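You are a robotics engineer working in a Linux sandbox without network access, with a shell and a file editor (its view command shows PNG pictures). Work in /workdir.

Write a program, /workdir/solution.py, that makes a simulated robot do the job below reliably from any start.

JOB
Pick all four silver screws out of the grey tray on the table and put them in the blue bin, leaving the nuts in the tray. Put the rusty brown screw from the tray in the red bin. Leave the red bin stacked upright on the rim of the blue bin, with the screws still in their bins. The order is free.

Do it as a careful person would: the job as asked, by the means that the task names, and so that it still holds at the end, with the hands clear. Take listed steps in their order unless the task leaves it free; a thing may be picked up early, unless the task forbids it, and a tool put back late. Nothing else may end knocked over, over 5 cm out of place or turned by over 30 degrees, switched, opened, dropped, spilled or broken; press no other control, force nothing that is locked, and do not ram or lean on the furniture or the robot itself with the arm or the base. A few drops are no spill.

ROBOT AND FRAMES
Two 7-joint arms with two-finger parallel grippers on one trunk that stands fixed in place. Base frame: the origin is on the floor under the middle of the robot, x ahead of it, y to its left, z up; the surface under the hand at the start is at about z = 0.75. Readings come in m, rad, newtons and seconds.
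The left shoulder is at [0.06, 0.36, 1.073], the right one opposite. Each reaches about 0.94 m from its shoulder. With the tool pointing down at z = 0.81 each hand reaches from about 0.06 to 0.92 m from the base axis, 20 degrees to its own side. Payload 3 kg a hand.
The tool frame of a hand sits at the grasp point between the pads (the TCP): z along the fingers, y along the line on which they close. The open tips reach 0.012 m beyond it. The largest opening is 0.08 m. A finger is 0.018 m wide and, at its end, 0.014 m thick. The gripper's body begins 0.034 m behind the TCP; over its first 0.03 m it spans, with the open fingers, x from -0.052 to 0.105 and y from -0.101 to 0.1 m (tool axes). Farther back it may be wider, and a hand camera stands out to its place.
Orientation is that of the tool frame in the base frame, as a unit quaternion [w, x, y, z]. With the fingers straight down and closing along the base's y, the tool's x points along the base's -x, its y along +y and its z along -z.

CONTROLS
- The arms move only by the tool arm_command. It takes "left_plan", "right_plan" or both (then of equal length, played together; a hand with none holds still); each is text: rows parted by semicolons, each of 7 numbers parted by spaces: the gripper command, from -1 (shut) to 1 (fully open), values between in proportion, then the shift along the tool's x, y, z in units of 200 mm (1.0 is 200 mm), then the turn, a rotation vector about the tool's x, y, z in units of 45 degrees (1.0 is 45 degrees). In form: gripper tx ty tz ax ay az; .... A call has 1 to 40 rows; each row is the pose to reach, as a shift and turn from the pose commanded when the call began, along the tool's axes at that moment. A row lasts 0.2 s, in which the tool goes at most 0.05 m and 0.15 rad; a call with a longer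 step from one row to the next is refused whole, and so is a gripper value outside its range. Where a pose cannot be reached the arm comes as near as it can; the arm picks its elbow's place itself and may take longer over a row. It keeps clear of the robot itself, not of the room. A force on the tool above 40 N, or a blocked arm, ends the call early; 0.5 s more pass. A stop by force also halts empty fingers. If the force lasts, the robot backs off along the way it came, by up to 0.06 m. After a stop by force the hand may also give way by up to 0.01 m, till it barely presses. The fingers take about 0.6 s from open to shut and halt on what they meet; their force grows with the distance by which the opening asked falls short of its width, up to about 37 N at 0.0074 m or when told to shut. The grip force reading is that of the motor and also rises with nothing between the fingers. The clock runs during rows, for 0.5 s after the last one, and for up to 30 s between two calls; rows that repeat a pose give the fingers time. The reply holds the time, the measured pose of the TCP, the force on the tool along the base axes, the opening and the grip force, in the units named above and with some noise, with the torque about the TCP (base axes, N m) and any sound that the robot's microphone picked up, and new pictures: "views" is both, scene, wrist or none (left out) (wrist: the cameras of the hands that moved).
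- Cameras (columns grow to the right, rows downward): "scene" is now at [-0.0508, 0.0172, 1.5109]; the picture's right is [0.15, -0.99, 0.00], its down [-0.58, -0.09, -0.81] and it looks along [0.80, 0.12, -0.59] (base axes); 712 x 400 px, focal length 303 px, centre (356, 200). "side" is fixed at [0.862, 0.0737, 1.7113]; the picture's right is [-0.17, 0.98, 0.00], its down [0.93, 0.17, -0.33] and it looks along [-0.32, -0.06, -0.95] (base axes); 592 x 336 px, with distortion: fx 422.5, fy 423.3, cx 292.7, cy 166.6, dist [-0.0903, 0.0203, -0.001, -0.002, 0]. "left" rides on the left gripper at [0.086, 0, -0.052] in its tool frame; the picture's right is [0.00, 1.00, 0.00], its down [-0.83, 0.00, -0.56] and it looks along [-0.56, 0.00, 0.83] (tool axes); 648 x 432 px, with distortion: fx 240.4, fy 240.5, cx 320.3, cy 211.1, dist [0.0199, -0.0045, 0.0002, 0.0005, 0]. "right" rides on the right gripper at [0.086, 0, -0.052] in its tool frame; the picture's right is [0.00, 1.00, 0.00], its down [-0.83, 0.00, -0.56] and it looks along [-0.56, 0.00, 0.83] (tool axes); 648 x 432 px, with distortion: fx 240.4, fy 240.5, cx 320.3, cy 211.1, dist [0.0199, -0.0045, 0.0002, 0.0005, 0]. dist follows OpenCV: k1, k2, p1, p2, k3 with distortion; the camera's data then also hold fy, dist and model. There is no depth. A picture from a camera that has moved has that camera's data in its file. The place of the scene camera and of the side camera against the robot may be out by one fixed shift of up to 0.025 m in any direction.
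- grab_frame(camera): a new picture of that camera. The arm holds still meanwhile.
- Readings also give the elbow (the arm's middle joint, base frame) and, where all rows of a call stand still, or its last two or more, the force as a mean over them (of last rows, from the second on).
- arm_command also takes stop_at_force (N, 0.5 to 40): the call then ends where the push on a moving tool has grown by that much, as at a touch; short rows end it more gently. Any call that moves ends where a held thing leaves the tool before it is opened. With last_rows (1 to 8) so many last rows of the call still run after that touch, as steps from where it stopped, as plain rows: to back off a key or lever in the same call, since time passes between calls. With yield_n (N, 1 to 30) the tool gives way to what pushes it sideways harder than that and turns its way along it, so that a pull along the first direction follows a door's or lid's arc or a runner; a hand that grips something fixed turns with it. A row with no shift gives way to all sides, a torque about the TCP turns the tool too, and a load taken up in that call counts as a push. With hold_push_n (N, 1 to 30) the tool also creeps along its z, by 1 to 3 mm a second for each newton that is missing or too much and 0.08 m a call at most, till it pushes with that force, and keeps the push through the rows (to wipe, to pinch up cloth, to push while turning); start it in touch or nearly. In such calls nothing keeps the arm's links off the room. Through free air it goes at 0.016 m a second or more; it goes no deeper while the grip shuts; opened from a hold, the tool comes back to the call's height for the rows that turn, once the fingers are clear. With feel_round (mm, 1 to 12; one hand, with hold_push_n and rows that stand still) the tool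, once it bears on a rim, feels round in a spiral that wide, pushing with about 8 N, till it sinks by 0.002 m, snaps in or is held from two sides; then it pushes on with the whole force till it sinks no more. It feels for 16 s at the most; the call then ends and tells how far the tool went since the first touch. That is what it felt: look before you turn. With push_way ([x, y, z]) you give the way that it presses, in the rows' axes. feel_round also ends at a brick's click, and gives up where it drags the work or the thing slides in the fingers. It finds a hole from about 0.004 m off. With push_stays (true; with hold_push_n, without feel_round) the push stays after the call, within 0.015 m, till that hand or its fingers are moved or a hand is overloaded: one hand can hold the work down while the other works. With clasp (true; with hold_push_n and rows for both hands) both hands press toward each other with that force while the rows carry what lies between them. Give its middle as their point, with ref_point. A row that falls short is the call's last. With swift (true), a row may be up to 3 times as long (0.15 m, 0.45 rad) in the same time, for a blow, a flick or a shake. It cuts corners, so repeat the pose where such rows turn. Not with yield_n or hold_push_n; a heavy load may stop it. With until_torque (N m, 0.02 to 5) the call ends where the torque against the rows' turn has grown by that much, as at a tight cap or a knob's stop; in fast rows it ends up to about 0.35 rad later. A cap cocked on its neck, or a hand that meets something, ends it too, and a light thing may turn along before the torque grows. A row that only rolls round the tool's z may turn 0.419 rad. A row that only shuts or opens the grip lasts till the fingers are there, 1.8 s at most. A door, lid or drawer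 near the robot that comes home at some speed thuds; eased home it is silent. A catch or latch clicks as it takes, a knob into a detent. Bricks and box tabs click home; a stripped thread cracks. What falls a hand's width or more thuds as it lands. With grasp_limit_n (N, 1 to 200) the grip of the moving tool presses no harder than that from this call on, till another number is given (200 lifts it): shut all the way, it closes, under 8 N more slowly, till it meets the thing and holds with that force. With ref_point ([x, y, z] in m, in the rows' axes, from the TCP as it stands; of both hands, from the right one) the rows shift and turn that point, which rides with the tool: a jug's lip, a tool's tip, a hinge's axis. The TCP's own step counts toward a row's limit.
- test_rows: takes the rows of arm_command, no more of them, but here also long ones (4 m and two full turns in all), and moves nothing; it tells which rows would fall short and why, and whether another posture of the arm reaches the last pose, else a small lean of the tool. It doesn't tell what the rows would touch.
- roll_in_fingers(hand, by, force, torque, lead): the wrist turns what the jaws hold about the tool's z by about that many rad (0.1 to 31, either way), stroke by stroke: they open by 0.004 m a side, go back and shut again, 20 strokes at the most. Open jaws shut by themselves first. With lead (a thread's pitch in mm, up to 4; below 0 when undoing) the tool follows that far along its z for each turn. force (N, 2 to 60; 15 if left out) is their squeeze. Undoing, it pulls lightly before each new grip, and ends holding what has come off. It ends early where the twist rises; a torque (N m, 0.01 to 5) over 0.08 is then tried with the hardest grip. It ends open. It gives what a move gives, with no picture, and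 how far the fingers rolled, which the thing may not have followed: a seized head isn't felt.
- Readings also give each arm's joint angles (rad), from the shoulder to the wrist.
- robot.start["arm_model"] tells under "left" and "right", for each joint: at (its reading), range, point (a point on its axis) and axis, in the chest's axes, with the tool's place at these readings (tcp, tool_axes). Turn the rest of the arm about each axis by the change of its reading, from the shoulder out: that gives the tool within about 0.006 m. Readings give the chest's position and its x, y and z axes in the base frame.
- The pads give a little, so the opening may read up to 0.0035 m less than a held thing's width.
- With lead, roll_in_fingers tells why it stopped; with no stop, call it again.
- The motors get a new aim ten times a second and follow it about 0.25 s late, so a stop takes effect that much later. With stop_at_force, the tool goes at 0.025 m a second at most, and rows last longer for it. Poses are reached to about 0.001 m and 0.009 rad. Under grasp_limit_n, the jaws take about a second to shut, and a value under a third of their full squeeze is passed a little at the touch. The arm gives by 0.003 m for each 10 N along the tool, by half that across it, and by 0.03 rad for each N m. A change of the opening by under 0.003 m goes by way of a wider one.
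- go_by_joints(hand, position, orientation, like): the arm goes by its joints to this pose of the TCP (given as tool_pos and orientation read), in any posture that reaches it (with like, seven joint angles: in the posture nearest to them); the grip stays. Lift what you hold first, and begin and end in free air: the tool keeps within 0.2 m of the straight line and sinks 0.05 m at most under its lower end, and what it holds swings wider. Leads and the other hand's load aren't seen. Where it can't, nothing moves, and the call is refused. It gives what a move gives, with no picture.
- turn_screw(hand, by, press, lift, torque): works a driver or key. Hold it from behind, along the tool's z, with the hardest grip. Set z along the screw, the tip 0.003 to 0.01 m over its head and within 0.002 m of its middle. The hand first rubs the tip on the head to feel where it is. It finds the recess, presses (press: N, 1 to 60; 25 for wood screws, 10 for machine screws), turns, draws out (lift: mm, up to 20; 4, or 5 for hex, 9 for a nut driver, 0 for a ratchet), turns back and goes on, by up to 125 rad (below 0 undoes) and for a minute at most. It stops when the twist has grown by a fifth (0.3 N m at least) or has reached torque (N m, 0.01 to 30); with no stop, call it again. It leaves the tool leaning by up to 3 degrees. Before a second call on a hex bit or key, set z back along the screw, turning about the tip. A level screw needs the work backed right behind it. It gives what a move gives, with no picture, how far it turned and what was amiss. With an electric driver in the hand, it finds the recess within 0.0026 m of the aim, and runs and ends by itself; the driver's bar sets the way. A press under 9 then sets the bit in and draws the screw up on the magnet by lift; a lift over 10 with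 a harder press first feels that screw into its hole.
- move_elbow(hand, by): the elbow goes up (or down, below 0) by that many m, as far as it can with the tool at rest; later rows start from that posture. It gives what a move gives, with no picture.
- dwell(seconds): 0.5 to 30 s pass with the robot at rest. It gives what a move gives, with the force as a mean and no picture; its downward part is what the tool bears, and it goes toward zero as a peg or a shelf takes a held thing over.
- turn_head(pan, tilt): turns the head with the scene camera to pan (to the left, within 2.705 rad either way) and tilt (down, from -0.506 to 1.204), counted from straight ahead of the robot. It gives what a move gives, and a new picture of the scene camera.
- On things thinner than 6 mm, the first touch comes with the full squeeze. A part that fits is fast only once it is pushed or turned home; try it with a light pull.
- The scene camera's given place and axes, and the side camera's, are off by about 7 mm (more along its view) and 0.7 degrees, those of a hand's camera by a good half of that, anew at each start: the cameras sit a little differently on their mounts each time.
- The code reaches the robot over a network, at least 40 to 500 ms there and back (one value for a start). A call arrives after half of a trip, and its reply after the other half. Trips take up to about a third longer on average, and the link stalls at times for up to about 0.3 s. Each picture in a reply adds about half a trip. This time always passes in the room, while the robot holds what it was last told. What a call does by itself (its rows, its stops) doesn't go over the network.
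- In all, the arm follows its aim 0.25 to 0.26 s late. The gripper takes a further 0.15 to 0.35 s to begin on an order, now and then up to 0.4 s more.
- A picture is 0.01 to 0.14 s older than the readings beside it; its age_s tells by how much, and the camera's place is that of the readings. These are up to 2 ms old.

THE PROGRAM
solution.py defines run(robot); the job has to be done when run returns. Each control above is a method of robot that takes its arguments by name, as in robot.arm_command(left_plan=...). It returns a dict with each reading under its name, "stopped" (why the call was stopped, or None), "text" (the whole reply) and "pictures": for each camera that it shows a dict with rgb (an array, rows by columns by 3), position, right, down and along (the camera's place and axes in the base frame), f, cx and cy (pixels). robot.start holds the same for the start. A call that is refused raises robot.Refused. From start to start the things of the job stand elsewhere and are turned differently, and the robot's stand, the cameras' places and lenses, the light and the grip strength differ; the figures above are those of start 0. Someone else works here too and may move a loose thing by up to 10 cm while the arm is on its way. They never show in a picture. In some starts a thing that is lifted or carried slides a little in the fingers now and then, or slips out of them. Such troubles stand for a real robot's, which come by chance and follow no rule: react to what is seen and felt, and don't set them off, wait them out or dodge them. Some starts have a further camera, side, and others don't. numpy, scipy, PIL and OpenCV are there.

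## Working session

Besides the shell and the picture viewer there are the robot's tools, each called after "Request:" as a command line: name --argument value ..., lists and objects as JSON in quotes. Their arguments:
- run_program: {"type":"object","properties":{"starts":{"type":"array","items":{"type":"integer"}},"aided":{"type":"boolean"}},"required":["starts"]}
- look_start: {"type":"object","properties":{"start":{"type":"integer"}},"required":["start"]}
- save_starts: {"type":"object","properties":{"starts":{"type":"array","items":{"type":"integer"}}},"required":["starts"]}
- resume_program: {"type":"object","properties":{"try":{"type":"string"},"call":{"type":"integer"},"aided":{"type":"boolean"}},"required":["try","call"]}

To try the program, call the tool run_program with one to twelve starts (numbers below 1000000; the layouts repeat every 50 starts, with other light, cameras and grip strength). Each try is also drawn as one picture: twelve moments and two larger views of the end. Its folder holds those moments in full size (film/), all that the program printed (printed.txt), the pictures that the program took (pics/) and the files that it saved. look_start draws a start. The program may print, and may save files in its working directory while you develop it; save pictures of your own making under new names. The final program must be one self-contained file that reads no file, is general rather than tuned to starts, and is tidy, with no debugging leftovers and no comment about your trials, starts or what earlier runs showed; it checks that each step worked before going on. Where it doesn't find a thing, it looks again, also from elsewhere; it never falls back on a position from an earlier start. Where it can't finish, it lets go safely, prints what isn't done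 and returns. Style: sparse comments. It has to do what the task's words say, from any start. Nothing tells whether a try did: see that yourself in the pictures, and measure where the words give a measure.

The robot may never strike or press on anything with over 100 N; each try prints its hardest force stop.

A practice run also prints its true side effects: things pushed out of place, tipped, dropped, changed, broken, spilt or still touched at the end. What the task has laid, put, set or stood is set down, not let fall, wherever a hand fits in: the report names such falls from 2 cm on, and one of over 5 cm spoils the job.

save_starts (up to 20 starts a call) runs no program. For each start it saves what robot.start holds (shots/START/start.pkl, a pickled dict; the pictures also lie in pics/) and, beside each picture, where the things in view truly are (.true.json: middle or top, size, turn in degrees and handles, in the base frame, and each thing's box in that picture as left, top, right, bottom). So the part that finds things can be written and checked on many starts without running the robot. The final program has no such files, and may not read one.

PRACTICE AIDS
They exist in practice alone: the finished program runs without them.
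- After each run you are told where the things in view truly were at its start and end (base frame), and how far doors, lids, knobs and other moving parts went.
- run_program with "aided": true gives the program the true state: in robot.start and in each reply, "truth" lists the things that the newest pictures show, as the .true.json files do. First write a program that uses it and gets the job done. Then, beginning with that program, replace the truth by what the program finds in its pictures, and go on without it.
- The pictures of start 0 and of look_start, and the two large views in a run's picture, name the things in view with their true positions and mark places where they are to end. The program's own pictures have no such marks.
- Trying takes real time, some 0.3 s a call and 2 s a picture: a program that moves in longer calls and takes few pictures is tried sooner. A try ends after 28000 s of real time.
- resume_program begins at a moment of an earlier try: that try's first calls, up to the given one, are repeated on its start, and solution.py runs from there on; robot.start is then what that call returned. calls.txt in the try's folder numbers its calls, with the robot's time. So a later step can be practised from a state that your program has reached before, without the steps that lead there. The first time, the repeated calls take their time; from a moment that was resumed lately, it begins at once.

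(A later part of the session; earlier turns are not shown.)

Request:
run_program --starts '[30,31,32,33,34,35]'

```text
start 30: the program ran to its end; ended at 562 s after 292 calls; force stops 0; side effects: none; picture: runs/039_start30/film.png
truly, at the start (base frame, m): button head screw middle [0.7, 0.048, 0.826], turned -90.0 degrees; blue parts bin middle [0.74, 0.385, 0.787], turned -140.0 degrees; button head screw middle [0.688, -0.072, 0.819], turned -90.0 degrees; button head screw middle [0.76, -0.072, 0.826], turned -90.0 degrees; button head screw middle [0.808, -0.072, 0.819], turned -90.0 degrees; rusty screw middle [0.688, -0.012, 0.819], turned -90.0 degrees; red parts bin middle [0.353, 0.289, 0.787], turned 94.0 degrees; blue bin's stacking rim top [0.741, 0.384, 0.819], turned -140.0 degrees; grey tray middle [0.75, -0.012, 0.809], turned -90.0 degrees; hex nut middle [0.785, 0.001, 0.817], turned -71.0 degrees; hex nut middle [0.776, 0.02, 0.817], turned -105.0 degrees; foam insert middle [0.75, -0.012, 0.784], turned -90.0 degrees; hex nut middle [0.802, 0.003, 0.817], turned -48.0 degrees; hex nut middle [0.807, 0.014, 0.817], turned -85.0 degrees; hex nut middle [0.798, 0.045, 0.817], turned -62.0 degrees; hex nut middle [0.827, 0.029, 0.82], turned -139.0 degrees
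truly, at the end (base frame, m): blue parts bin middle [0.739, 0.382, 0.787], turned -139.0 degrees; button head screw middle [0.72, 0.394, 0.757], turned -43.0 degrees; button head screw middle [0.732, 0.384, 0.757], turned -37.0 degrees; rusty screw middle [0.725, 0.344, 0.827], turned 56.0 degrees; red parts bin middle [0.739, 0.382, 0.857], turned -139.0 degrees; blue bin's stacking rim top [0.739, 0.381, 0.819], turned -139.0 degrees; scale power key middle [0.472, -0.549, 0.784], slid to -0.0 (shut 0.0, open 0.002); scale tare key middle [0.472, -0.585, 0.784], slid to -0.0 (shut 0.0, open 0.002); scale part dial middle [0.481, -0.692, 0.793], turned to -45.0 degrees (shut -45.0, open 45.0); counting scale middle [0.57, -0.62, 0.782], turned -90.0 degrees; pick-up magnet middle [0.58, 0.56, 0.783], turned -90.0 degrees; thickness gauge middle [0.525, -0.815, 0.842], turned -90.0 degrees; tapped test plate middle [0.56, 0.74, 0.76], turned -90.0 degrees
truly, parts that move: gauge lifting knob slides from 0 (shut) to 25 (open) mm: -0 at the start, -0 to -0 on the way, -0 at the end; scale power key slides from 0 (shut) to 2 (open) mm: -0 at the start, -0 to -0 on the way, -0 at the end; scale tare key slides from 0 (shut) to 2 (open) mm: -0 at the start, -0 to -0 on the way, -0 at the end; scale part dial turns from -45 (shut) to 45 (open) degrees: -45 at the start, -45 to -45 on the way, -45 at the end; top right small parts cabinet drawer slides from 0 (shut) to 125 (open) mm: 0 at the start, 0 to 0 on the way, 0 at the end; middle right small parts cabinet drawer slides from 0 (shut) to 125 (open) mm: 0 at the start, 0 to 0 on the way, 0 at the end; top third small parts cabinet drawer slides from 0 (shut) to 125 (open) mm: 0 at the start, 0 to 0 on the way,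 0 at the end; middle third small parts cabinet drawer slides from 0 (shut) to 125 (open) mm: 0 at the start, 0 to 0 on the way, 0 at the end

start 31: the program ran to its end; ended at 583 s after 297 calls; force stops 0; side effects: none; picture: runs/039_start31/film.png
truly, at the start (base frame, m): button head screw middle [0.647, -0.04, 0.826], turned -90.0 degrees; blue parts bin middle [0.383, 0.069, 0.787], turned -40.0 degrees; button head screw middle [0.635, -0.16, 0.819], turned -90.0 degrees; button head screw middle [0.707, -0.16, 0.826], turned -90.0 degrees; button head screw middle [0.755, -0.16, 0.819], turned -90.0 degrees; rusty screw middle [0.635, -0.1, 0.819], turned -90.0 degrees; red parts bin middle [0.414, 0.321, 0.787], turned 127.0 degrees; blue bin's stacking rim top [0.384, 0.07, 0.819], turned -40.0 degrees; hex nut middle [0.732, -0.087, 0.817], turned -71.0 degrees; hex nut middle [0.723, -0.068, 0.817], turned -105.0 degrees; grey tray middle [0.697, -0.1, 0.809], turned -90.0 degrees; hex nut middle [0.749, -0.085, 0.817], turned -48.0 degrees; foam insert middle [0.697, -0.1, 0.784], turned -90.0 degrees; hex nut middle [0.754, -0.074, 0.817], turned -85.0 degrees; hex nut middle [0.745, -0.043, 0.817], turned -62.0 degrees; hex nut middle [0.774, -0.059, 0.82], turned -139.0 degrees
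truly, at the end (base frame, m): blue parts bin middle [0.381, 0.071, 0.787], turned -40.0 degrees; rusty screw middle [0.353, 0.056, 0.827], turned -85.0 degrees; red parts bin middle [0.379, 0.07, 0.857], turned -40.0 degrees; blue bin's stacking rim top [0.382, 0.072, 0.819], turned -40.0 degrees; scale power key middle [0.472, -0.599, 0.784], slid to -0.0 (shut 0.0, open 0.002); scale tare key middle [0.472, -0.635, 0.784], slid to -0.0 (shut 0.0, open 0.002); gauge lifting knob middle [0.5, -0.865, 0.919], slid to -0.0 (shut 0.0, open 0.025); scale part dial middle [0.481, -0.742, 0.793], turned to -45.0 degrees (shut -45.0, open 45.0); counting scale middle [0.57, -0.67, 0.782], turned -90.0 degrees; pick-up magnet middle [0.58, 0.51, 0.783], turned -90.0 degrees; tapped test plate middle [0.56, 0.69, 0.76], turned -90.0 degrees
truly, parts that move: scale power key slides from 0 (shut) to 2 (open) mm: -0 at the start, -0 to -0 on the way, -0 at the end; scale tare key slides from 0 (shut) to 2 (open) mm: -0 at the start, -0 to -0 on the way, -0 at the end; gauge lifting knob slides from 0 (shut) to 25 (open) mm: -0 at the start, -0 to -0 on the way, -0 at the end; scale part dial turns from -45 (shut) to 45 (open) degrees: -45 at the start, -45 to -45 on the way, -45 at the end

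start 32: the program ran to its end; ended at 559 s after 289 calls; force stops 0; side effects: none; picture: runs/039_start32/film.png
truly, at the start (base frame, m): button head screw middle [0.7, 0.136, 0.826], turned -90.0 degrees; blue parts bin middle [0.728, 0.453, 0.787], turned 74.0 degrees; button head screw middle [0.688, 0.016, 0.819], turned -90.0 degrees; button head screw middle [0.76, 0.016, 0.826], turned -90.0 degrees; button head screw middle [0.808, 0.016, 0.819], turned -90.0 degrees; rusty screw middle [0.688, 0.076, 0.819], turned -90.0 degrees; red parts bin middle [0.38, 0.082, 0.787], turned -117.0 degrees; blue bin's stacking rim top [0.727, 0.453, 0.819], turned 74.0 degrees; grey tray middle [0.75, 0.076, 0.809], turned -90.0 degrees; foam insert middle [0.75, 0.076, 0.784], turned -90.0 degrees; hex nut middle [0.785, 0.089, 0.817], turned -71.0 degrees; hex nut middle [0.776, 0.108, 0.817], turned -105.0 degrees; hex nut middle [0.802, 0.091, 0.817], turned -48.0 degrees; hex nut middle [0.807, 0.102, 0.817], turned -85.0 degrees; pick-up magnet middle [0.58, 0.56, 0.783], turned -90.0 degrees; hex nut middle [0.798, 0.133, 0.817], turned -62.0 degrees
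truly, at the end (base frame, m): blue parts bin middle [0.729, 0.455, 0.787], turned 74.0 degrees; button head screw middle [0.76, 0.461, 0.757], turned 2.0 degrees; button head screw middle [0.746, 0.451, 0.757], turned 166.0 degrees; rusty screw middle [0.755, 0.447, 0.827], turned -9.0 degrees; red parts bin middle [0.733, 0.455, 0.857], turned 74.0 degrees; blue bin's stacking rim top [0.728, 0.456, 0.819], turned 74.0 degrees; scale power key middle [0.472, -0.549, 0.784], slid to -0.0 (shut 0.0, open 0.002); scale tare key middle [0.472, -0.585, 0.784], slid to -0.0 (shut 0.0, open 0.002); scale part dial middle [0.481, -0.692, 0.793], turned to -45.0 degrees (shut -45.0, open 45.0); counting scale middle [0.57, -0.62, 0.782], turned -90.0 degrees; pick-up magnet middle [0.58, 0.56, 0.783], turned -90.0 degrees; yellow test screw middle [0.506, 0.722, 0.754], turned -120.0 degrees; black test screw middle [0.56, 0.74, 0.768], turned -90.0 degrees; thickness gauge middle [0.525, -0.815, 0.842], turned -90.0 degrees; tapped test plate middle [0.56, 0.74, 0.76], turned -90.0 degrees; black test screw middle [0.56, 0.775, 0.768], turned -90.0 degrees
truly, parts that move: scale power key slides from 0 (shut) to 2 (open) mm: -0 at the start, -0 to -0 on the way, -0 at the end; scale tare key slides from 0 (shut) to 2 (open) mm: -0 at the start, -0 to -0 on the way, -0 at the end; scale part dial turns from -45 (shut) to 45 (open) degrees: -45 at the start, -45 to -45 on the way, -45 at the end; top right small parts cabinet drawer slides from 0 (shut) to 125 (open) mm: 0 at the start, 0 to 0 on the way, 0 at the end; top third small parts cabinet drawer slides from 0 (shut) to 125 (open) mm: 0 at the start, 0 to 0 on the way, 0 at the end; middle right small parts cabinet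 drawer slides from 0 (shut) to 125 (open) mm: 0 at the start, 0 to 0 on the way, 0 at the end; middle third small parts cabinet drawer slides from 0 (shut) to 125 (open) mm: 0 at the start, 0 to 0 on the way, 0 at the end; top second small parts cabinet drawer slides from 0 (shut) to 125 (open) mm: 0 at the start, 0 to 0 on the way, 0 at the end

start 33: the program ran to its end; ended at 480 s after 287 calls; force stops 0; side effects: none; picture: runs/039_start33/film.png
truly, at the start (base frame, m): button head screw middle [0.553, 0.01, 0.826], turned -90.0 degrees; blue parts bin middle [0.517, 0.304, 0.787], turned 10.0 degrees; button head screw middle [0.541, -0.11, 0.819], turned -90.0 degrees; button head screw middle [0.613, -0.11, 0.826], turned -90.0 degrees; button head screw middle [0.661, -0.11, 0.819], turned -90.0 degrees; rusty screw middle [0.541, -0.05, 0.819], turned -90.0 degrees; red parts bin middle [0.336, 0.247, 0.787], turned 26.0 degrees; blue bin's stacking rim top [0.517, 0.305, 0.819], turned 10.0 degrees; hex nut middle [0.638, -0.037, 0.817], turned -71.0 degrees; hex nut middle [0.655, -0.035, 0.817], turned -48.0 degrees; hex nut middle [0.66, -0.024, 0.817], turned -85.0 degrees; hex nut middle [0.629, -0.018, 0.817], turned -105.0 degrees; hex nut middle [0.68, -0.009, 0.82], turned -139.0 degrees; grey tray middle [0.603, -0.05, 0.809], turned -90.0 degrees; hex nut middle [0.715, -0.017, 0.817], turned -90.0 degrees; foam insert middle [0.603, -0.05, 0.784], turned -90.0 degrees
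truly, at the end (base frame, m): blue parts bin middle [0.514, 0.304, 0.787], turned 10.0 degrees; rusty screw middle [0.526, 0.283, 0.827], turned -77.0 degrees; red parts bin middle [0.514, 0.302, 0.857], turned 10.0 degrees; blue bin's stacking rim top [0.514, 0.305, 0.819], turned 10.0 degrees; gauge lifting knob middle [0.5, -0.815, 0.919], slid to -0.0 (shut 0.0, open 0.025); scale power key middle [0.472, -0.549, 0.784], slid to -0.0 (shut 0.0, open 0.002); scale tare key middle [0.472, -0.585, 0.784], slid to -0.0 (shut 0.0, open 0.002); gauge power key middle [0.485, -0.815, 0.886], slid to -0.0 (shut 0.0, open 0.002); scale part dial middle [0.481, -0.692, 0.793], turned to -45.0 degrees (shut -45.0, open 45.0); counting scale middle [0.57, -0.62, 0.782], turned -90.0 degrees; pick-up magnet middle [0.58, 0.56, 0.783], turned -90.0 degrees; thickness gauge middle [0.525, -0.815, 0.842], turned -90.0 degrees; tapped test plate middle [0.56, 0.74, 0.76], turned -90.0 degrees
truly, parts that move: gauge lifting knob slides from 0 (shut) to 25 (open) mm: -0 at the start, -0 to -0 on the way, -0 at the end; scale part dial turns from -45 (shut) to 45 (open) degrees: -45 at the start, -45 to -45 on the way, -45 at the end; top right small parts cabinet drawer slides from 0 (shut) to 125 (open) mm: 0 at the start, 0 to 0 on the way, 0 at the end; middle right small parts cabinet drawer slides from 0 (shut) to 125 (open) mm: 0 at the start, 0 to 0 on the way, 0 at the end; scale power key slides from 0 (shut) to 2 (open) mm: -0 at the start, -0 to -0 on the way, -0 at the end; scale tare key slides from 0 (shut) to 2 (open) mm: -0 at the start, -0 to -0 on the way, -0 at the end; gauge power key slides from 0 (shut) to 2 (open) mm: -0 at the start, -0 to -0 on the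 way, -0 at the end

start 34: the program ran to its end; ended at 749 s after 399 calls; force stops 0; side effects: none; picture: runs/039_start34/film.png
truly, at the start (base frame, m): button head screw middle [0.75, -0.041, 0.826], turned -90.0 degrees; blue parts bin middle [0.748, 0.155, 0.787], turned 48.0 degrees; button head screw middle [0.738, -0.161, 0.819], turned -90.0 degrees; button head screw middle [0.81, -0.161, 0.826], turned -90.0 degrees; button head screw middle [0.858, -0.161, 0.819], turned -90.0 degrees; rusty screw middle [0.738, -0.101, 0.819], turned -90.0 degrees; red parts bin middle [0.483, 0.166, 0.787], turned 10.0 degrees; blue bin's stacking rim top [0.747, 0.156, 0.819], turned 48.0 degrees; grey tray middle [0.8, -0.101, 0.809], turned -90.0 degrees; foam insert middle [0.8, -0.101, 0.784], turned -90.0 degrees; hex nut middle [0.826, -0.069, 0.817], turned -105.0 degrees; hex nut middle [0.835, -0.088, 0.817], turned -71.0 degrees; hex nut middle [0.852, -0.086, 0.817], turned -48.0 degrees; hex nut middle [0.857, -0.075, 0.817], turned -85.0 degrees; hex nut middle [0.848, -0.044, 0.817], turned -62.0 degrees; hex nut middle [0.855, -0.029, 0.817], turned -39.0 degrees
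truly, at the end (base frame, m): blue parts bin middle [0.745, 0.153, 0.787], turned 49.0 degrees; button head screw middle [0.775, 0.136, 0.757], turned 151.0 degrees; button head screw middle [0.758, 0.15, 0.757], turned 176.0 degrees; rusty screw middle [0.76, 0.138, 0.827], turned -47.0 degrees; red parts bin middle [0.748, 0.15, 0.857], turned 49.0 degrees; blue bin's stacking rim top [0.744, 0.153, 0.819], turned 49.0 degrees; gauge lifting knob middle [0.55, -0.815, 0.919], slid to -0.0 (shut 0.0, open 0.025); scale power key middle [0.522, -0.549, 0.784], slid to -0.0 (shut 0.0, open 0.002); scale tare key middle [0.522, -0.585, 0.784], slid to -0.0 (shut 0.0, open 0.002); scale part dial middle [0.531, -0.692, 0.793], turned to -45.0 degrees (shut -45.0, open 45.0); counting scale middle [0.62, -0.62, 0.782], turned -90.0 degrees; pick-up magnet middle [0.63, 0.56, 0.783], turned -90.0 degrees; thickness gauge middle [0.575, -0.815, 0.842], turned -90.0 degrees
truly, parts that move: scale power key slides from 0 (shut) to 2 (open) mm: -0 at the start, -0 to -0 on the way, -0 at the end; gauge lifting knob slides from 0 (shut) to 25 (open) mm: -0 at the start, -0 to -0 on the way, -0 at the end; scale tare key slides from 0 (shut) to 2 (open) mm: -0 at the start, -0 to -0 on the way, -0 at the end; scale part dial turns from -45 (shut) to 45 (open) degrees: -45 at the start, -45 to -45 on the way, -45 at the end; top right small parts cabinet drawer slides from 0 (shut) to 125 (open) mm: 0 at the start, 0 to 0 on the way, 0 at the end; middle right small parts cabinet drawer slides from 0 (shut) to 125 (open) mm: 0 at the start, 0 to 0 on the way, 0 at the end; bottom right small parts cabinet drawer slides from 0 (shut) to 125 (open) mm: 0 at the start, 0 to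 0 on the way, 0 at the end

start 35: the program ran to its end; ended at 519 s after 292 calls; force stops 0; side effects: none; picture: runs/039_start35/film.png
truly, at the start (base frame, m): button head screw middle [0.603, -0.04, 0.826], turned -90.0 degrees; blue parts bin middle [0.667, 0.25, 0.787], turned 124.0 degrees; button head screw middle [0.591, -0.16, 0.819], turned -90.0 degrees; button head screw middle [0.663, -0.16, 0.826], turned -90.0 degrees; button head screw middle [0.711, -0.16, 0.819], turned -90.0 degrees; rusty screw middle [0.591, -0.1, 0.819], turned -90.0 degrees; red parts bin middle [0.309, 0.077, 0.787], turned -96.0 degrees; blue bin's stacking rim top [0.666, 0.25, 0.819], turned 124.0 degrees; hex nut middle [0.688, -0.087, 0.817], turned -71.0 degrees; grey tray middle [0.653, -0.1, 0.809], turned -90.0 degrees; hex nut middle [0.679, -0.068, 0.817], turned -105.0 degrees; hex nut middle [0.705, -0.085, 0.817], turned -48.0 degrees; foam insert middle [0.653, -0.1, 0.784], turned -90.0 degrees; hex nut middle [0.71, -0.074, 0.817], turned -85.0 degrees; hex nut middle [0.701, -0.043, 0.817], turned -62.0 degrees; hex nut middle [0.73, -0.059, 0.82], turned -139.0 degrees
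truly, at the end (base frame, m): blue parts bin middle [0.67, 0.246, 0.787], turned 125.0 degrees; red parts bin middle [0.672, 0.247, 0.857], turned 125.0 degrees; blue bin's stacking rim top [0.669, 0.245, 0.819], turned 125.0 degrees; scale power key middle [0.472, -0.599, 0.784], slid to -0.0 (shut 0.0, open 0.002); scale tare key middle [0.472, -0.635, 0.784], slid to -0.0 (shut 0.0, open 0.002); gauge lifting knob middle [0.5, -0.865, 0.919], slid to -0.0 (shut 0.0, open 0.025); scale part dial middle [0.481, -0.742, 0.793], turned to -45.0 degrees (shut -45.0, open 45.0); counting scale middle [0.57, -0.67, 0.782], turned -90.0 degrees; pick-up magnet middle [0.58, 0.51, 0.783], turned -90.0 degrees; tapped test plate middle [0.56, 0.69, 0.76], turned -90.0 degrees
truly, parts that move: scale power key slides from 0 (shut) to 2 (open) mm: -0 at the start, -0 to -0 on the way, -0 at the end; scale tare key slides from 0 (shut) to 2 (open) mm: -0 at the start, -0 to -0 on the way, -0 at the end; scale part dial turns from -45 (shut) to 45 (open) degrees: -45 at the start, -45 to -45 on the way, -45 at the end; gauge lifting knob slides from 0 (shut) to 25 (open) mm: -0 at the start, -0 to -0 on the way, -0 at the end; top right small parts cabinet drawer slides from 0 (shut) to 125 (open) mm: 0 at the start, 0 to 0 on the way, 0 at the end; middle right small parts cabinet drawer slides from 0 (shut) to 125 (open) mm: 0 at the start, 0 to 0 on the way, 0 at the end; top third small parts cabinet drawer slides from 0 (shut) to 125 (open) mm: 0 at the start, 0 to 0 on the way, 0 at the end; bottom right small parts cabinet drawer slides from 0 (shut) to 125 (open) mm: 0 at the start, 0 to 0 on the way, 0 at the end
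```

```bash
cd /workdir; cmp solution.py final_v1.py && echo same; ls runs | tail -12; ls runs/039_start30 runs/039_start30/pics | head -80
```

```text
same
037_start17
038_start153
038_start156
038_start164
038_start172
038_start29
039_start30
039_start31
039_start32
039_start33
039_start34
039_start35
runs/039_start30:
calls.txt
film
film.png
pics
printed.txt
solution.py

runs/039_start30/pics:
000_left.json
000_left.png
000_right.json
000_right.png
000_scene.json
000_scene.png
000_side.json
000_side.png
001_left.json
001_left.png
002_right.json
002_right.png
011_scene.json
011_scene.png
016_left.json
016_left.png
021_left.json
021_left.png
026_scene.json
026_scene.png
031_left.json
031_left.png
036_left.json
036_left.png
041_scene.json
041_scene.png
046_right.json
046_right.png
051_right.json
051_right.png
056_right.json
056_right.png
066_left.json
066_left.png
071_left.json
071_left.png
076_left.json
076_left.png
087_left.json
087_left.png
091_left.json
091_left.png
100_left.json
100_left.png
105_left.json
105_left.png
110_left.json
110_left.png
114_left.json
114_left.png
128_left.json
128_left.png
133_left.json
133_left.png
137_left.json
137_left.png
147_left.json
147_left.png
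152_left.json
152_left.png
161_left.json
161_left.png
166_left.json
166_left.png
170_left.json
170_left.png
175_left.json
175_left.png
185_left.json
185_left.png
189_left.json
```

Request:
run_program --starts '[36,37,38,39,40,41]'

```text
start 36: the program ran to its end; ended at 463 s after 282 calls; force stops 0; side effects: none; picture: runs/040_start36/film.png
truly, at the start (base frame, m): button head screw middle [0.75, 0.25, 0.826], turned -90.0 degrees; blue parts bin middle [0.818, 0.421, 0.787], turned -78.0 degrees; button head screw middle [0.738, 0.13, 0.819], turned -90.0 degrees; button head screw middle [0.81, 0.13, 0.826], turned -90.0 degrees; button head screw middle [0.858, 0.13, 0.819], turned -90.0 degrees; rusty screw middle [0.738, 0.19, 0.819], turned -90.0 degrees; red parts bin middle [0.347, 0.555, 0.787], turned -83.0 degrees; blue bin's stacking rim top [0.819, 0.421, 0.819], turned -78.0 degrees; pick-up magnet middle [0.63, 0.61, 0.783], turned -90.0 degrees; yellow test screw middle [0.556, 0.772, 0.754], turned -120.0 degrees; black test screw middle [0.61, 0.79, 0.768], turned -90.0 degrees; tapped test plate middle [0.61, 0.79, 0.76], turned -90.0 degrees; black test screw middle [0.61, 0.825, 0.768], turned -90.0 degrees
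truly, at the end (base frame, m): blue parts bin middle [0.818, 0.424, 0.787], turned -77.0 degrees; button head screw middle [0.796, 0.41, 0.757], turned -143.0 degrees; button head screw middle [0.789, 0.404, 0.757], turned 176.0 degrees; rusty screw middle [0.797, 0.41, 0.827], turned -160.0 degrees; red parts bin middle [0.816, 0.424, 0.857], turned -77.0 degrees; blue bin's stacking rim top [0.819, 0.424, 0.819], turned -77.0 degrees; gauge lifting knob middle [0.55, -0.765, 0.919], slid to -0.0 (shut 0.0, open 0.025); gauge power key middle [0.535, -0.765, 0.886], slid to -0.0 (shut 0.0, open 0.002); scale tare key middle [0.522, -0.535, 0.784], slid to -0.0 (shut 0.0, open 0.002); scale part dial middle [0.531, -0.642, 0.793], turned to -45.0 degrees (shut -45.0, open 45.0); scale power key middle [0.522, -0.499, 0.784], slid to -0.0 (shut 0.0, open 0.002); counting scale middle [0.62, -0.57, 0.782], turned -90.0 degrees; thickness gauge middle [0.575, -0.765, 0.842], turned -90.0 degrees; pick-up magnet middle [0.63, 0.61, 0.783], turned -90.0 degrees
truly, parts that move: scale power key slides from 0 (shut) to 2 (open) mm: -0 at the start, -0 to -0 on the way, -0 at the end; gauge lifting knob slides from 0 (shut) to 25 (open) mm: -0 at the start, -0 to -0 on the way, -0 at the end; scale tare key slides from 0 (shut) to 2 (open) mm: -0 at the start, -0 to -0 on the way, -0 at the end; scale part dial turns from -45 (shut) to 45 (open) degrees: -45 at the start, -45 to -45 on the way, -45 at the end; top right small parts cabinet drawer slides from 0 (shut) to 125 (open) mm: 0 at the start, 0 to 0 on the way, 0 at the end; middle right small parts cabinet drawer slides from 0 (shut) to 125 (open) mm: 0 at the start, 0 to 0 on the way, 0 at the end; top third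 small parts cabinet drawer slides from 0 (shut) to 125 (open) mm: 0 at the start, 0 to 0 on the way, 0 at the end; middle third small parts cabinet drawer slides from 0 (shut) to 125 (open) mm: 0 at the start, 0 to 0 on the way, 0 at the end

start 37: the program ran to its end; ended at 588 s after 289 calls; force stops 0; side effects: none; picture: runs/040_start37/film.png
truly, at the start (base frame, m): button head screw middle [0.7, 0.13, 0.826], turned -90.0 degrees; blue parts bin middle [0.741, 0.416, 0.787], turned 74.0 degrees; button head screw middle [0.688, 0.01, 0.819], turned -90.0 degrees; button head screw middle [0.76, 0.01, 0.826], turned -90.0 degrees; button head screw middle [0.808, 0.01, 0.819], turned -90.0 degrees; rusty screw middle [0.688, 0.07, 0.819], turned -90.0 degrees; red parts bin middle [0.347, 0.098, 0.787], turned -37.0 degrees; blue bin's stacking rim top [0.74, 0.416, 0.819], turned 74.0 degrees; grey tray middle [0.75, 0.07, 0.809], turned -90.0 degrees; hex nut middle [0.785, 0.083, 0.817], turned -71.0 degrees; foam insert middle [0.75, 0.07, 0.784], turned -90.0 degrees; hex nut middle [0.802, 0.085, 0.817], turned -48.0 degrees; hex nut middle [0.776, 0.102, 0.817], turned -105.0 degrees; hex nut middle [0.807, 0.096, 0.817], turned -85.0 degrees; hex nut middle [0.798, 0.127, 0.817], turned -62.0 degrees; hex nut middle [0.827, 0.111, 0.82], turned -139.0 degrees
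truly, at the end (base frame, m): blue parts bin middle [0.742, 0.419, 0.787], turned 74.0 degrees; button head screw middle [0.77, 0.408, 0.757], turned 139.0 degrees; red parts bin middle [0.744, 0.418, 0.857], turned 74.0 degrees; blue bin's stacking rim top [0.741, 0.419, 0.819], turned 74.0 degrees; gauge lifting knob middle [0.5, -0.815, 0.919], slid to -0.0 (shut 0.0, open 0.025); scale power key middle [0.472, -0.549, 0.784], slid to -0.0 (shut 0.0, open 0.002); scale tare key middle [0.472, -0.585, 0.784], slid to -0.0 (shut 0.0, open 0.002); scale part dial middle [0.481, -0.692, 0.793], turned to -45.0 degrees (shut -45.0, open 45.0); counting scale middle [0.57, -0.62, 0.782], turned -90.0 degrees; pick-up magnet middle [0.58, 0.56, 0.783], turned -90.0 degrees; yellow test screw middle [0.506, 0.722, 0.754], turned -120.0 degrees; thickness gauge middle [0.525, -0.815, 0.842], turned -90.0 degrees; black test screw middle [0.56, 0.74, 0.768], turned -90.0 degrees; tapped test plate middle [0.56, 0.74, 0.76], turned -90.0 degrees; black test screw middle [0.56, 0.775, 0.768], turned -90.0 degrees
truly, parts that move: gauge lifting knob slides from 0 (shut) to 25 (open) mm: -0 at the start, -0 to -0 on the way, -0 at the end; scale power key slides from 0 (shut) to 2 (open) mm: -0 at the start, -0 to -0 on the way, -0 at the end; scale tare key slides from 0 (shut) to 2 (open) mm: -0 at the start, -0 to -0 on the way, -0 at the end; scale part dial turns from -45 (shut) to 45 (open) degrees: -45 at the start, -45 to -45 on the way, -45 at the end; top right small parts cabinet drawer slides from 0 (shut) to 125 (open) mm: 0 at the start, 0 to 0 on the way, 0 at the end; top third small parts cabinet drawer slides from 0 (shut) to 125 (open) mm: 0 at the start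, 0 to 0 on the way, 0 at the end; middle right small parts cabinet drawer slides from 0 (shut) to 125 (open) mm: 0 at the start, 0 to 0 on the way, 0 at the end; middle third small parts cabinet drawer slides from 0 (shut) to 125 (open) mm: 0 at the start, 0 to 0 on the way, 0 at the end

start 38: the program ran to its end; ended at 568 s after 311 calls; force stops 0; side effects: none; picture: runs/040_start38/film.png
truly, at the start (base frame, m): button head screw middle [0.7, 0.061, 0.826], turned -90.0 degrees; blue parts bin middle [0.851, 0.263, 0.787], turned -79.0 degrees; button head screw middle [0.688, -0.059, 0.819], turned -90.0 degrees; button head screw middle [0.76, -0.059, 0.826], turned -90.0 degrees; button head screw middle [0.808, -0.059, 0.819], turned -90.0 degrees; rusty screw middle [0.688, 0.001, 0.819], turned -90.0 degrees; red parts bin middle [0.39, 0.057, 0.787], turned -179.0 degrees; blue bin's stacking rim top [0.852, 0.263, 0.819], turned -79.0 degrees; pick-up magnet middle [0.58, 0.51, 0.783], turned -90.0 degrees
truly, at the end (base frame, m): blue parts bin middle [0.851, 0.266, 0.787], turned -79.0 degrees; button head screw middle [0.816, 0.253, 0.757], turned -19.0 degrees; button head screw middle [0.837, 0.257, 0.757], turned 11.0 degrees; rusty screw middle [0.848, 0.254, 0.827], turned -172.0 degrees; red parts bin middle [0.847, 0.265, 0.857], turned -79.0 degrees; blue bin's stacking rim top [0.852, 0.266, 0.819], turned -79.0 degrees; scale power key middle [0.472, -0.599, 0.784], slid to -0.0 (shut 0.0, open 0.002); scale tare key middle [0.472, -0.635, 0.784], slid to -0.0 (shut 0.0, open 0.002); gauge lifting knob middle [0.5, -0.865, 0.919], slid to -0.0 (shut 0.0, open 0.025); scale part dial middle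 [0.481, -0.742, 0.793], turned to -45.0 degrees (shut -45.0, open 45.0); gauge power key middle [0.485, -0.865, 0.886], slid to -0.0 (shut 0.0, open 0.002); counting scale middle [0.57, -0.67, 0.782], turned -90.0 degrees; pick-up magnet middle [0.58, 0.51, 0.783], turned -90.0 degrees; tapped test plate middle [0.56, 0.69, 0.76], turned -90.0 degrees
truly, parts that move: scale power key slides from 0 (shut) to 2 (open) mm: -0 at the start, -0 to -0 on the way, -0 at the end; scale tare key slides from 0 (shut) to 2 (open) mm: -0 at the start, -0 to -0 on the way, -0 at the end; gauge lifting knob slides from 0 (shut) to 25 (open) mm: -0 at the start, -0 to -0 on the way, -0 at the end; scale part dial turns from -45 (shut) to 45 (open) degrees: -45 at the start, -45 to -45 on the way, -45 at the end; top right small parts cabinet drawer slides from 0 (shut) to 125 (open) mm: 0 at the start, 0 to 0 on the way, 0 at the end; middle right small parts cabinet drawer slides from 0 (shut) to 125 (open) mm: 0 at the start, 0 to 0 on the way, 0 at the end; top third small parts cabinet drawer slides from 0 (shut) to 125 (open) mm: 0 at the start, 0 to 0 on the way, 0 at the end; middle third small parts cabinet drawer slides from 0 (shut) to 125 (open) mm: 0 at the start, 0 to 0 on the way, 0 at the end

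start 39: the program ran to its end; ended at 581 s after 299 calls; force stops 0; side effects: none; picture: runs/040_start39/film.png
truly, at the start (base frame, m): button head screw middle [0.75, 0.027, 0.826], turned -90.0 degrees; blue parts bin middle [0.608, 0.365, 0.787], turned 39.0 degrees; button head screw middle [0.738, -0.093, 0.819], turned -90.0 degrees; button head screw middle [0.81, -0.093, 0.826], turned -90.0 degrees; button head screw middle [0.858, -0.093, 0.819], turned -90.0 degrees; rusty screw middle [0.738, -0.033, 0.819], turned -90.0 degrees; red parts bin middle [0.377, 0.092, 0.787], turned -103.0 degrees; blue bin's stacking rim top [0.607, 0.366, 0.819], turned 39.0 degrees; grey tray middle [0.8, -0.033, 0.809], turned -90.0 degrees; hex nut middle [0.835, -0.02, 0.817], turned -71.0 degrees; hex nut middle [0.826, -0.001, 0.817], turned -105.0 degrees; foam insert middle [0.8, -0.033, 0.784], turned -90.0 degrees; hex nut middle [0.852, -0.018, 0.817], turned -48.0 degrees; pick-up magnet middle [0.63, 0.51, 0.783], turned -90.0 degrees; hex nut middle [0.857, -0.007, 0.817], turned -85.0 degrees; hex nut middle [0.848, 0.024, 0.817], turned -62.0 degrees
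truly, at the end (base frame, m): blue parts bin middle [0.61, 0.367, 0.787], turned 39.0 degrees; button head screw middle [0.618, 0.344, 0.757], turned -22.0 degrees; button head screw middle [0.631, 0.344, 0.757], turned -58.0 degrees; rusty screw middle [0.623, 0.352, 0.827], turned -52.0 degrees; red parts bin middle [0.61, 0.367, 0.857], turned 39.0 degrees; blue bin's stacking rim top [0.609, 0.368, 0.819], turned 39.0 degrees; scale power key middle [0.522, -0.599, 0.784], slid to -0.0 (shut 0.0, open 0.002); scale tare key middle [0.522, -0.635, 0.784], slid to -0.0 (shut 0.0, open 0.002); gauge lifting knob middle [0.55, -0.865, 0.919], slid to -0.0 (shut 0.0, open 0.025); scale part dial middle [0.531, -0.742, 0.793], turned to -45.0 degrees (shut -45.0, open 45.0); pick-up magnet middle [0.63, 0.51, 0.783], turned -90.0 degrees; counting scale middle [0.62, -0.67, 0.782], turned -90.0 degrees; tapped test plate middle [0.61, 0.69, 0.76], turned -90.0 degrees
truly, parts that move: scale power key slides from 0 (shut) to 2 (open) mm: -0 at the start, -0 to -0 on the way, -0 at the end; scale tare key slides from 0 (shut) to 2 (open) mm: -0 at the start, -0 to -0 on the way, -0 at the end; gauge lifting knob slides from 0 (shut) to 25 (open) mm: -0 at the start, -0 to -0 on the way, -0 at the end; scale part dial turns from -45 (shut) to 45 (open) degrees: -45 at the start, -45 to -45 on the way, -45 at the end; top right small parts cabinet drawer slides from 0 (shut) to 125 (open) mm: 0 at the start, 0 to 0 on the way, 0 at the end; middle right small parts cabinet drawer slides from 0 (shut) to 125 (open) mm: 0 at the start, 0 to 0 on the way, 0 at the end; top third small parts cabinet drawer slides from 0 (shut) to 125 (open) mm: 0 at the start, 0 to 0 on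 the way, 0 at the end; middle third small parts cabinet drawer slides from 0 (shut) to 125 (open) mm: 0 at the start, 0 to 0 on the way, 0 at the end

start 40: the program ran to its end; ended at 1159 s after 670 calls; force stops 0; side effects: button head screw was let fall 4 cm into its place; button head screw was let fall 3 cm into its place; button head screw was let fall 3 cm into its place; picture: runs/040_start40/film.png
truly, at the start (base frame, m): button head screw middle [0.75, -0.21, 0.826], turned -90.0 degrees; blue parts bin middle [0.922, 0.078, 0.787], turned -142.0 degrees; button head screw middle [0.738, -0.33, 0.819], turned -90.0 degrees; button head screw middle [0.81, -0.33, 0.826], turned -90.0 degrees; button head screw middle [0.858, -0.33, 0.819], turned -90.0 degrees; rusty screw middle [0.738, -0.27, 0.819], turned -90.0 degrees; red parts bin middle [0.432, 0.125, 0.787], turned 89.0 degrees; blue bin's stacking rim top [0.923, 0.077, 0.819], turned -142.0 degrees; scale power key middle [0.522, -0.599, 0.784], slid to -0.0 (shut 0.0, open 0.002)
truly, at the end (base frame, m): blue parts bin middle [0.922, 0.078, 0.787], turned -142.0 degrees; rusty screw middle [0.412, 0.152, 0.757], turned 118.0 degrees; red parts bin middle [0.43, 0.149, 0.787], turned -135.0 degrees; blue bin's stacking rim top [0.923, 0.077, 0.819], turned -142.0 degrees; scale power key middle [0.522, -0.599, 0.784], slid to -0.0 (shut 0.0, open 0.002); scale tare key middle [0.522, -0.635, 0.784], slid to -0.0 (shut 0.0, open 0.002); gauge lifting knob middle [0.55, -0.865, 0.919], slid to -0.0 (shut 0.0, open 0.025); scale part dial middle [0.531, -0.742, 0.793], turned to -45.0 degrees (shut -45.0, open 45.0); gauge power key middle [0.536, -0.865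, 0.886], slid to -0.0 (shut 0.0, open 0.002); counting scale middle [0.62, -0.67, 0.782], turned -90.0 degrees; pick-up magnet middle [0.63, 0.51, 0.783], turned -90.0 degrees; tapped test plate middle [0.61, 0.69, 0.76], turned -90.0 degrees
truly, parts that move: scale power key slides from 0 (shut) to 2 (open) mm: -0 at the start, -0 to -0 on the way, -0 at the end; scale tare key slides from 0 (shut) to 2 (open) mm: -0 at the start, -0 to -0 on the way, -0 at the end; gauge lifting knob slides from 0 (shut) to 25 (open) mm: -0 at the start, -0 to -0 on the way, -0 at the end; scale part dial turns from -45 (shut) to 45 (open) degrees: -45 at the start, -45 to -45 on the way, -45 at the end; top right small parts cabinet drawer slides from 0 (shut) to 125 (open) mm: 0 at the start, 0 to 0 on the way, 0 at the end; middle right small parts cabinet drawer slides from 0 (shut) to 125 (open) mm: 0 at the start, 0 to 0 on the way, 0 at the end; bottom right small parts cabinet drawer slides from 0 (shut) to 125 (open) mm: 0 at the start, 0 to 0 on the way, 0 at the end; gauge power key slides from 0 (shut) to 2 (open) mm: -0 at the start, -0 to -0 on the way, -0 at the end
Not done: the red bin is not stacked on the blue bin.

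start 41: the program ran to its end; ended at 653 s after 341 calls; force stops 0; side effects: none; picture: runs/040_start41/film.png
truly, at the start (base frame, m): button head screw middle [0.541, 0.01, 0.826], turned -90.0 degrees; blue parts bin middle [0.546, 0.319, 0.787], turned 41.0 degrees; button head screw middle [0.529, -0.11, 0.819], turned -90.0 degrees; button head screw middle [0.601, -0.11, 0.826], turned -90.0 degrees; button head screw middle [0.649, -0.11, 0.819], turned -90.0 degrees; rusty screw middle [0.529, -0.05, 0.819], turned -90.0 degrees; red parts bin middle [0.316, 0.321, 0.787], turned -153.0 degrees; blue bin's stacking rim top [0.545, 0.32, 0.819], turned 41.0 degrees; hex nut middle [0.643, -0.035, 0.817], turned -48.0 degrees; hex nut middle [0.668, -0.009, 0.82], turned -139.0 degrees; hex nut middle [0.648, -0.024, 0.817], turned -85.0 degrees; hex nut middle [0.626, -0.037, 0.817], turned -71.0 degrees; hex nut middle [0.703, -0.016, 0.817], turned -90.0 degrees; hex nut middle [0.675, 0.0, 0.817], turned -53.0 degrees; hex nut middle [0.617, -0.018, 0.817], turned -105.0 degrees; hex nut middle [0.639, 0.007, 0.817], turned -62.0 degrees
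truly, at the end (base frame, m): blue parts bin middle [0.542, 0.317, 0.787], turned 41.0 degrees; button head screw middle [0.568, 0.29, 0.758], turned 128.0 degrees; button head screw middle [0.563, 0.305, 0.757], turned -51.0 degrees; rusty screw middle [0.506, 0.305, 0.827], turned -151.0 degrees; red parts bin middle [0.544, 0.314, 0.857], turned 42.0 degrees; blue bin's stacking rim top [0.542, 0.318, 0.819], turned 41.0 degrees; gauge lifting knob middle [0.5, -0.815, 0.919], slid to -0.0 (shut 0.0, open 0.025); scale power key middle [0.472, -0.549, 0.784], slid to -0.0 (shut 0.0, open 0.002); scale tare key middle [0.472, -0.585, 0.784], slid to -0.0 (shut 0.0, open 0.002); gauge power key middle [0.486, -0.815, 0.886], slid to -0.0 (shut 0.0, open 0.002); scale part dial middle [0.481, -0.692, 0.793], turned to -45.0 degrees (shut -45.0, open 45.0); counting scale middle [0.57, -0.62, 0.782], turned -90.0 degrees; pick-up magnet middle [0.58, 0.56, 0.783], turned -90.0 degrees; thickness gauge middle [0.525, -0.815, 0.842], turned -90.0 degrees; tapped test plate middle [0.56, 0.74, 0.76], turned -90.0 degrees
truly, parts that move: scale power key slides from 0 (shut) to 2 (open) mm: -0 at the start, -0 to -0 on the way, -0 at the end; scale tare key slides from 0 (shut) to 2 (open) mm: -0 at the start, -0 to -0 on the way, -0 at the end; scale part dial turns from -45 (shut) to 45 (open) degrees: -45 at the start, -45 to -45 on the way, -45 at the end; top right small parts cabinet drawer slides from 0 (shut) to 125 (open) mm: 0 at the start, 0 to 0 on the way, 0 at the end; gauge lifting knob slides from 0 (shut) to 25 (open) mm: -0 at the start, -0 to -0 on the way, -0 at the end; middle right small parts cabinet drawer slides from 0 (shut) to 125 (open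) mm: 0 at the start, 0 to 0 on the way, 0 at the end; gauge power key slides from 0 (shut) to 2 (open) mm: -0 at the start, -0 to -0 on the way, -0 at the end
the red bin's feet did not sink into the blue bin's rim
the red bin's feet did not sink into the blue bin's rim
```

View /workdir/runs/040_start40/film.png

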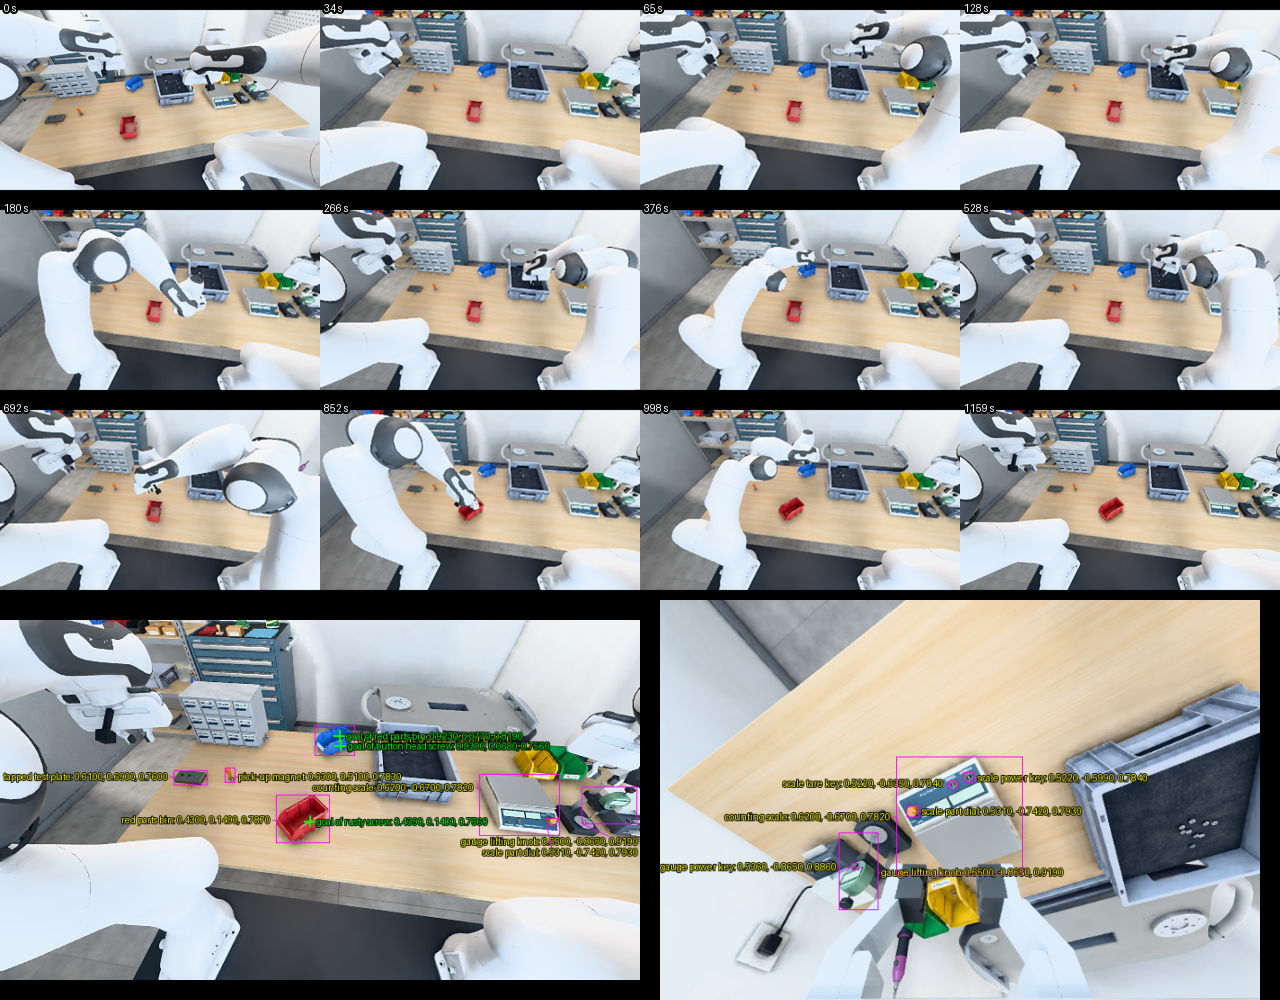

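```bash
cd /workdir; cat runs/040_start40/printed.txt; echo ----; cat runs/040_start41/printed.txt; wc -l src/*.py; cat build.sh
```

```text
Not done: the red bin is not stacked on the blue bin.
----
the red bin's feet did not sink into the blue bin's rim
the red bin's feet did not sink into the blue bin's rim
  166 src/a_head.py
  359 src/b_vision.py
  111 src/c_parts.py
  263 src/d_motion.py
  537 src/e_job.py
 1436 total
#!/bin/bash
cd /workdir
cat src/[a-e]_*.py > solution.py
if [ "$1" != final ]; then echo -e "\n\nOVERRIDE = ${1:-False}" >> solution.py; cat dev/wrap.py >> solution.py; [ -n "$2" ] && cat $2 >> solution.py; fi
python3 -c "import solution" && wc -l solution.py
```

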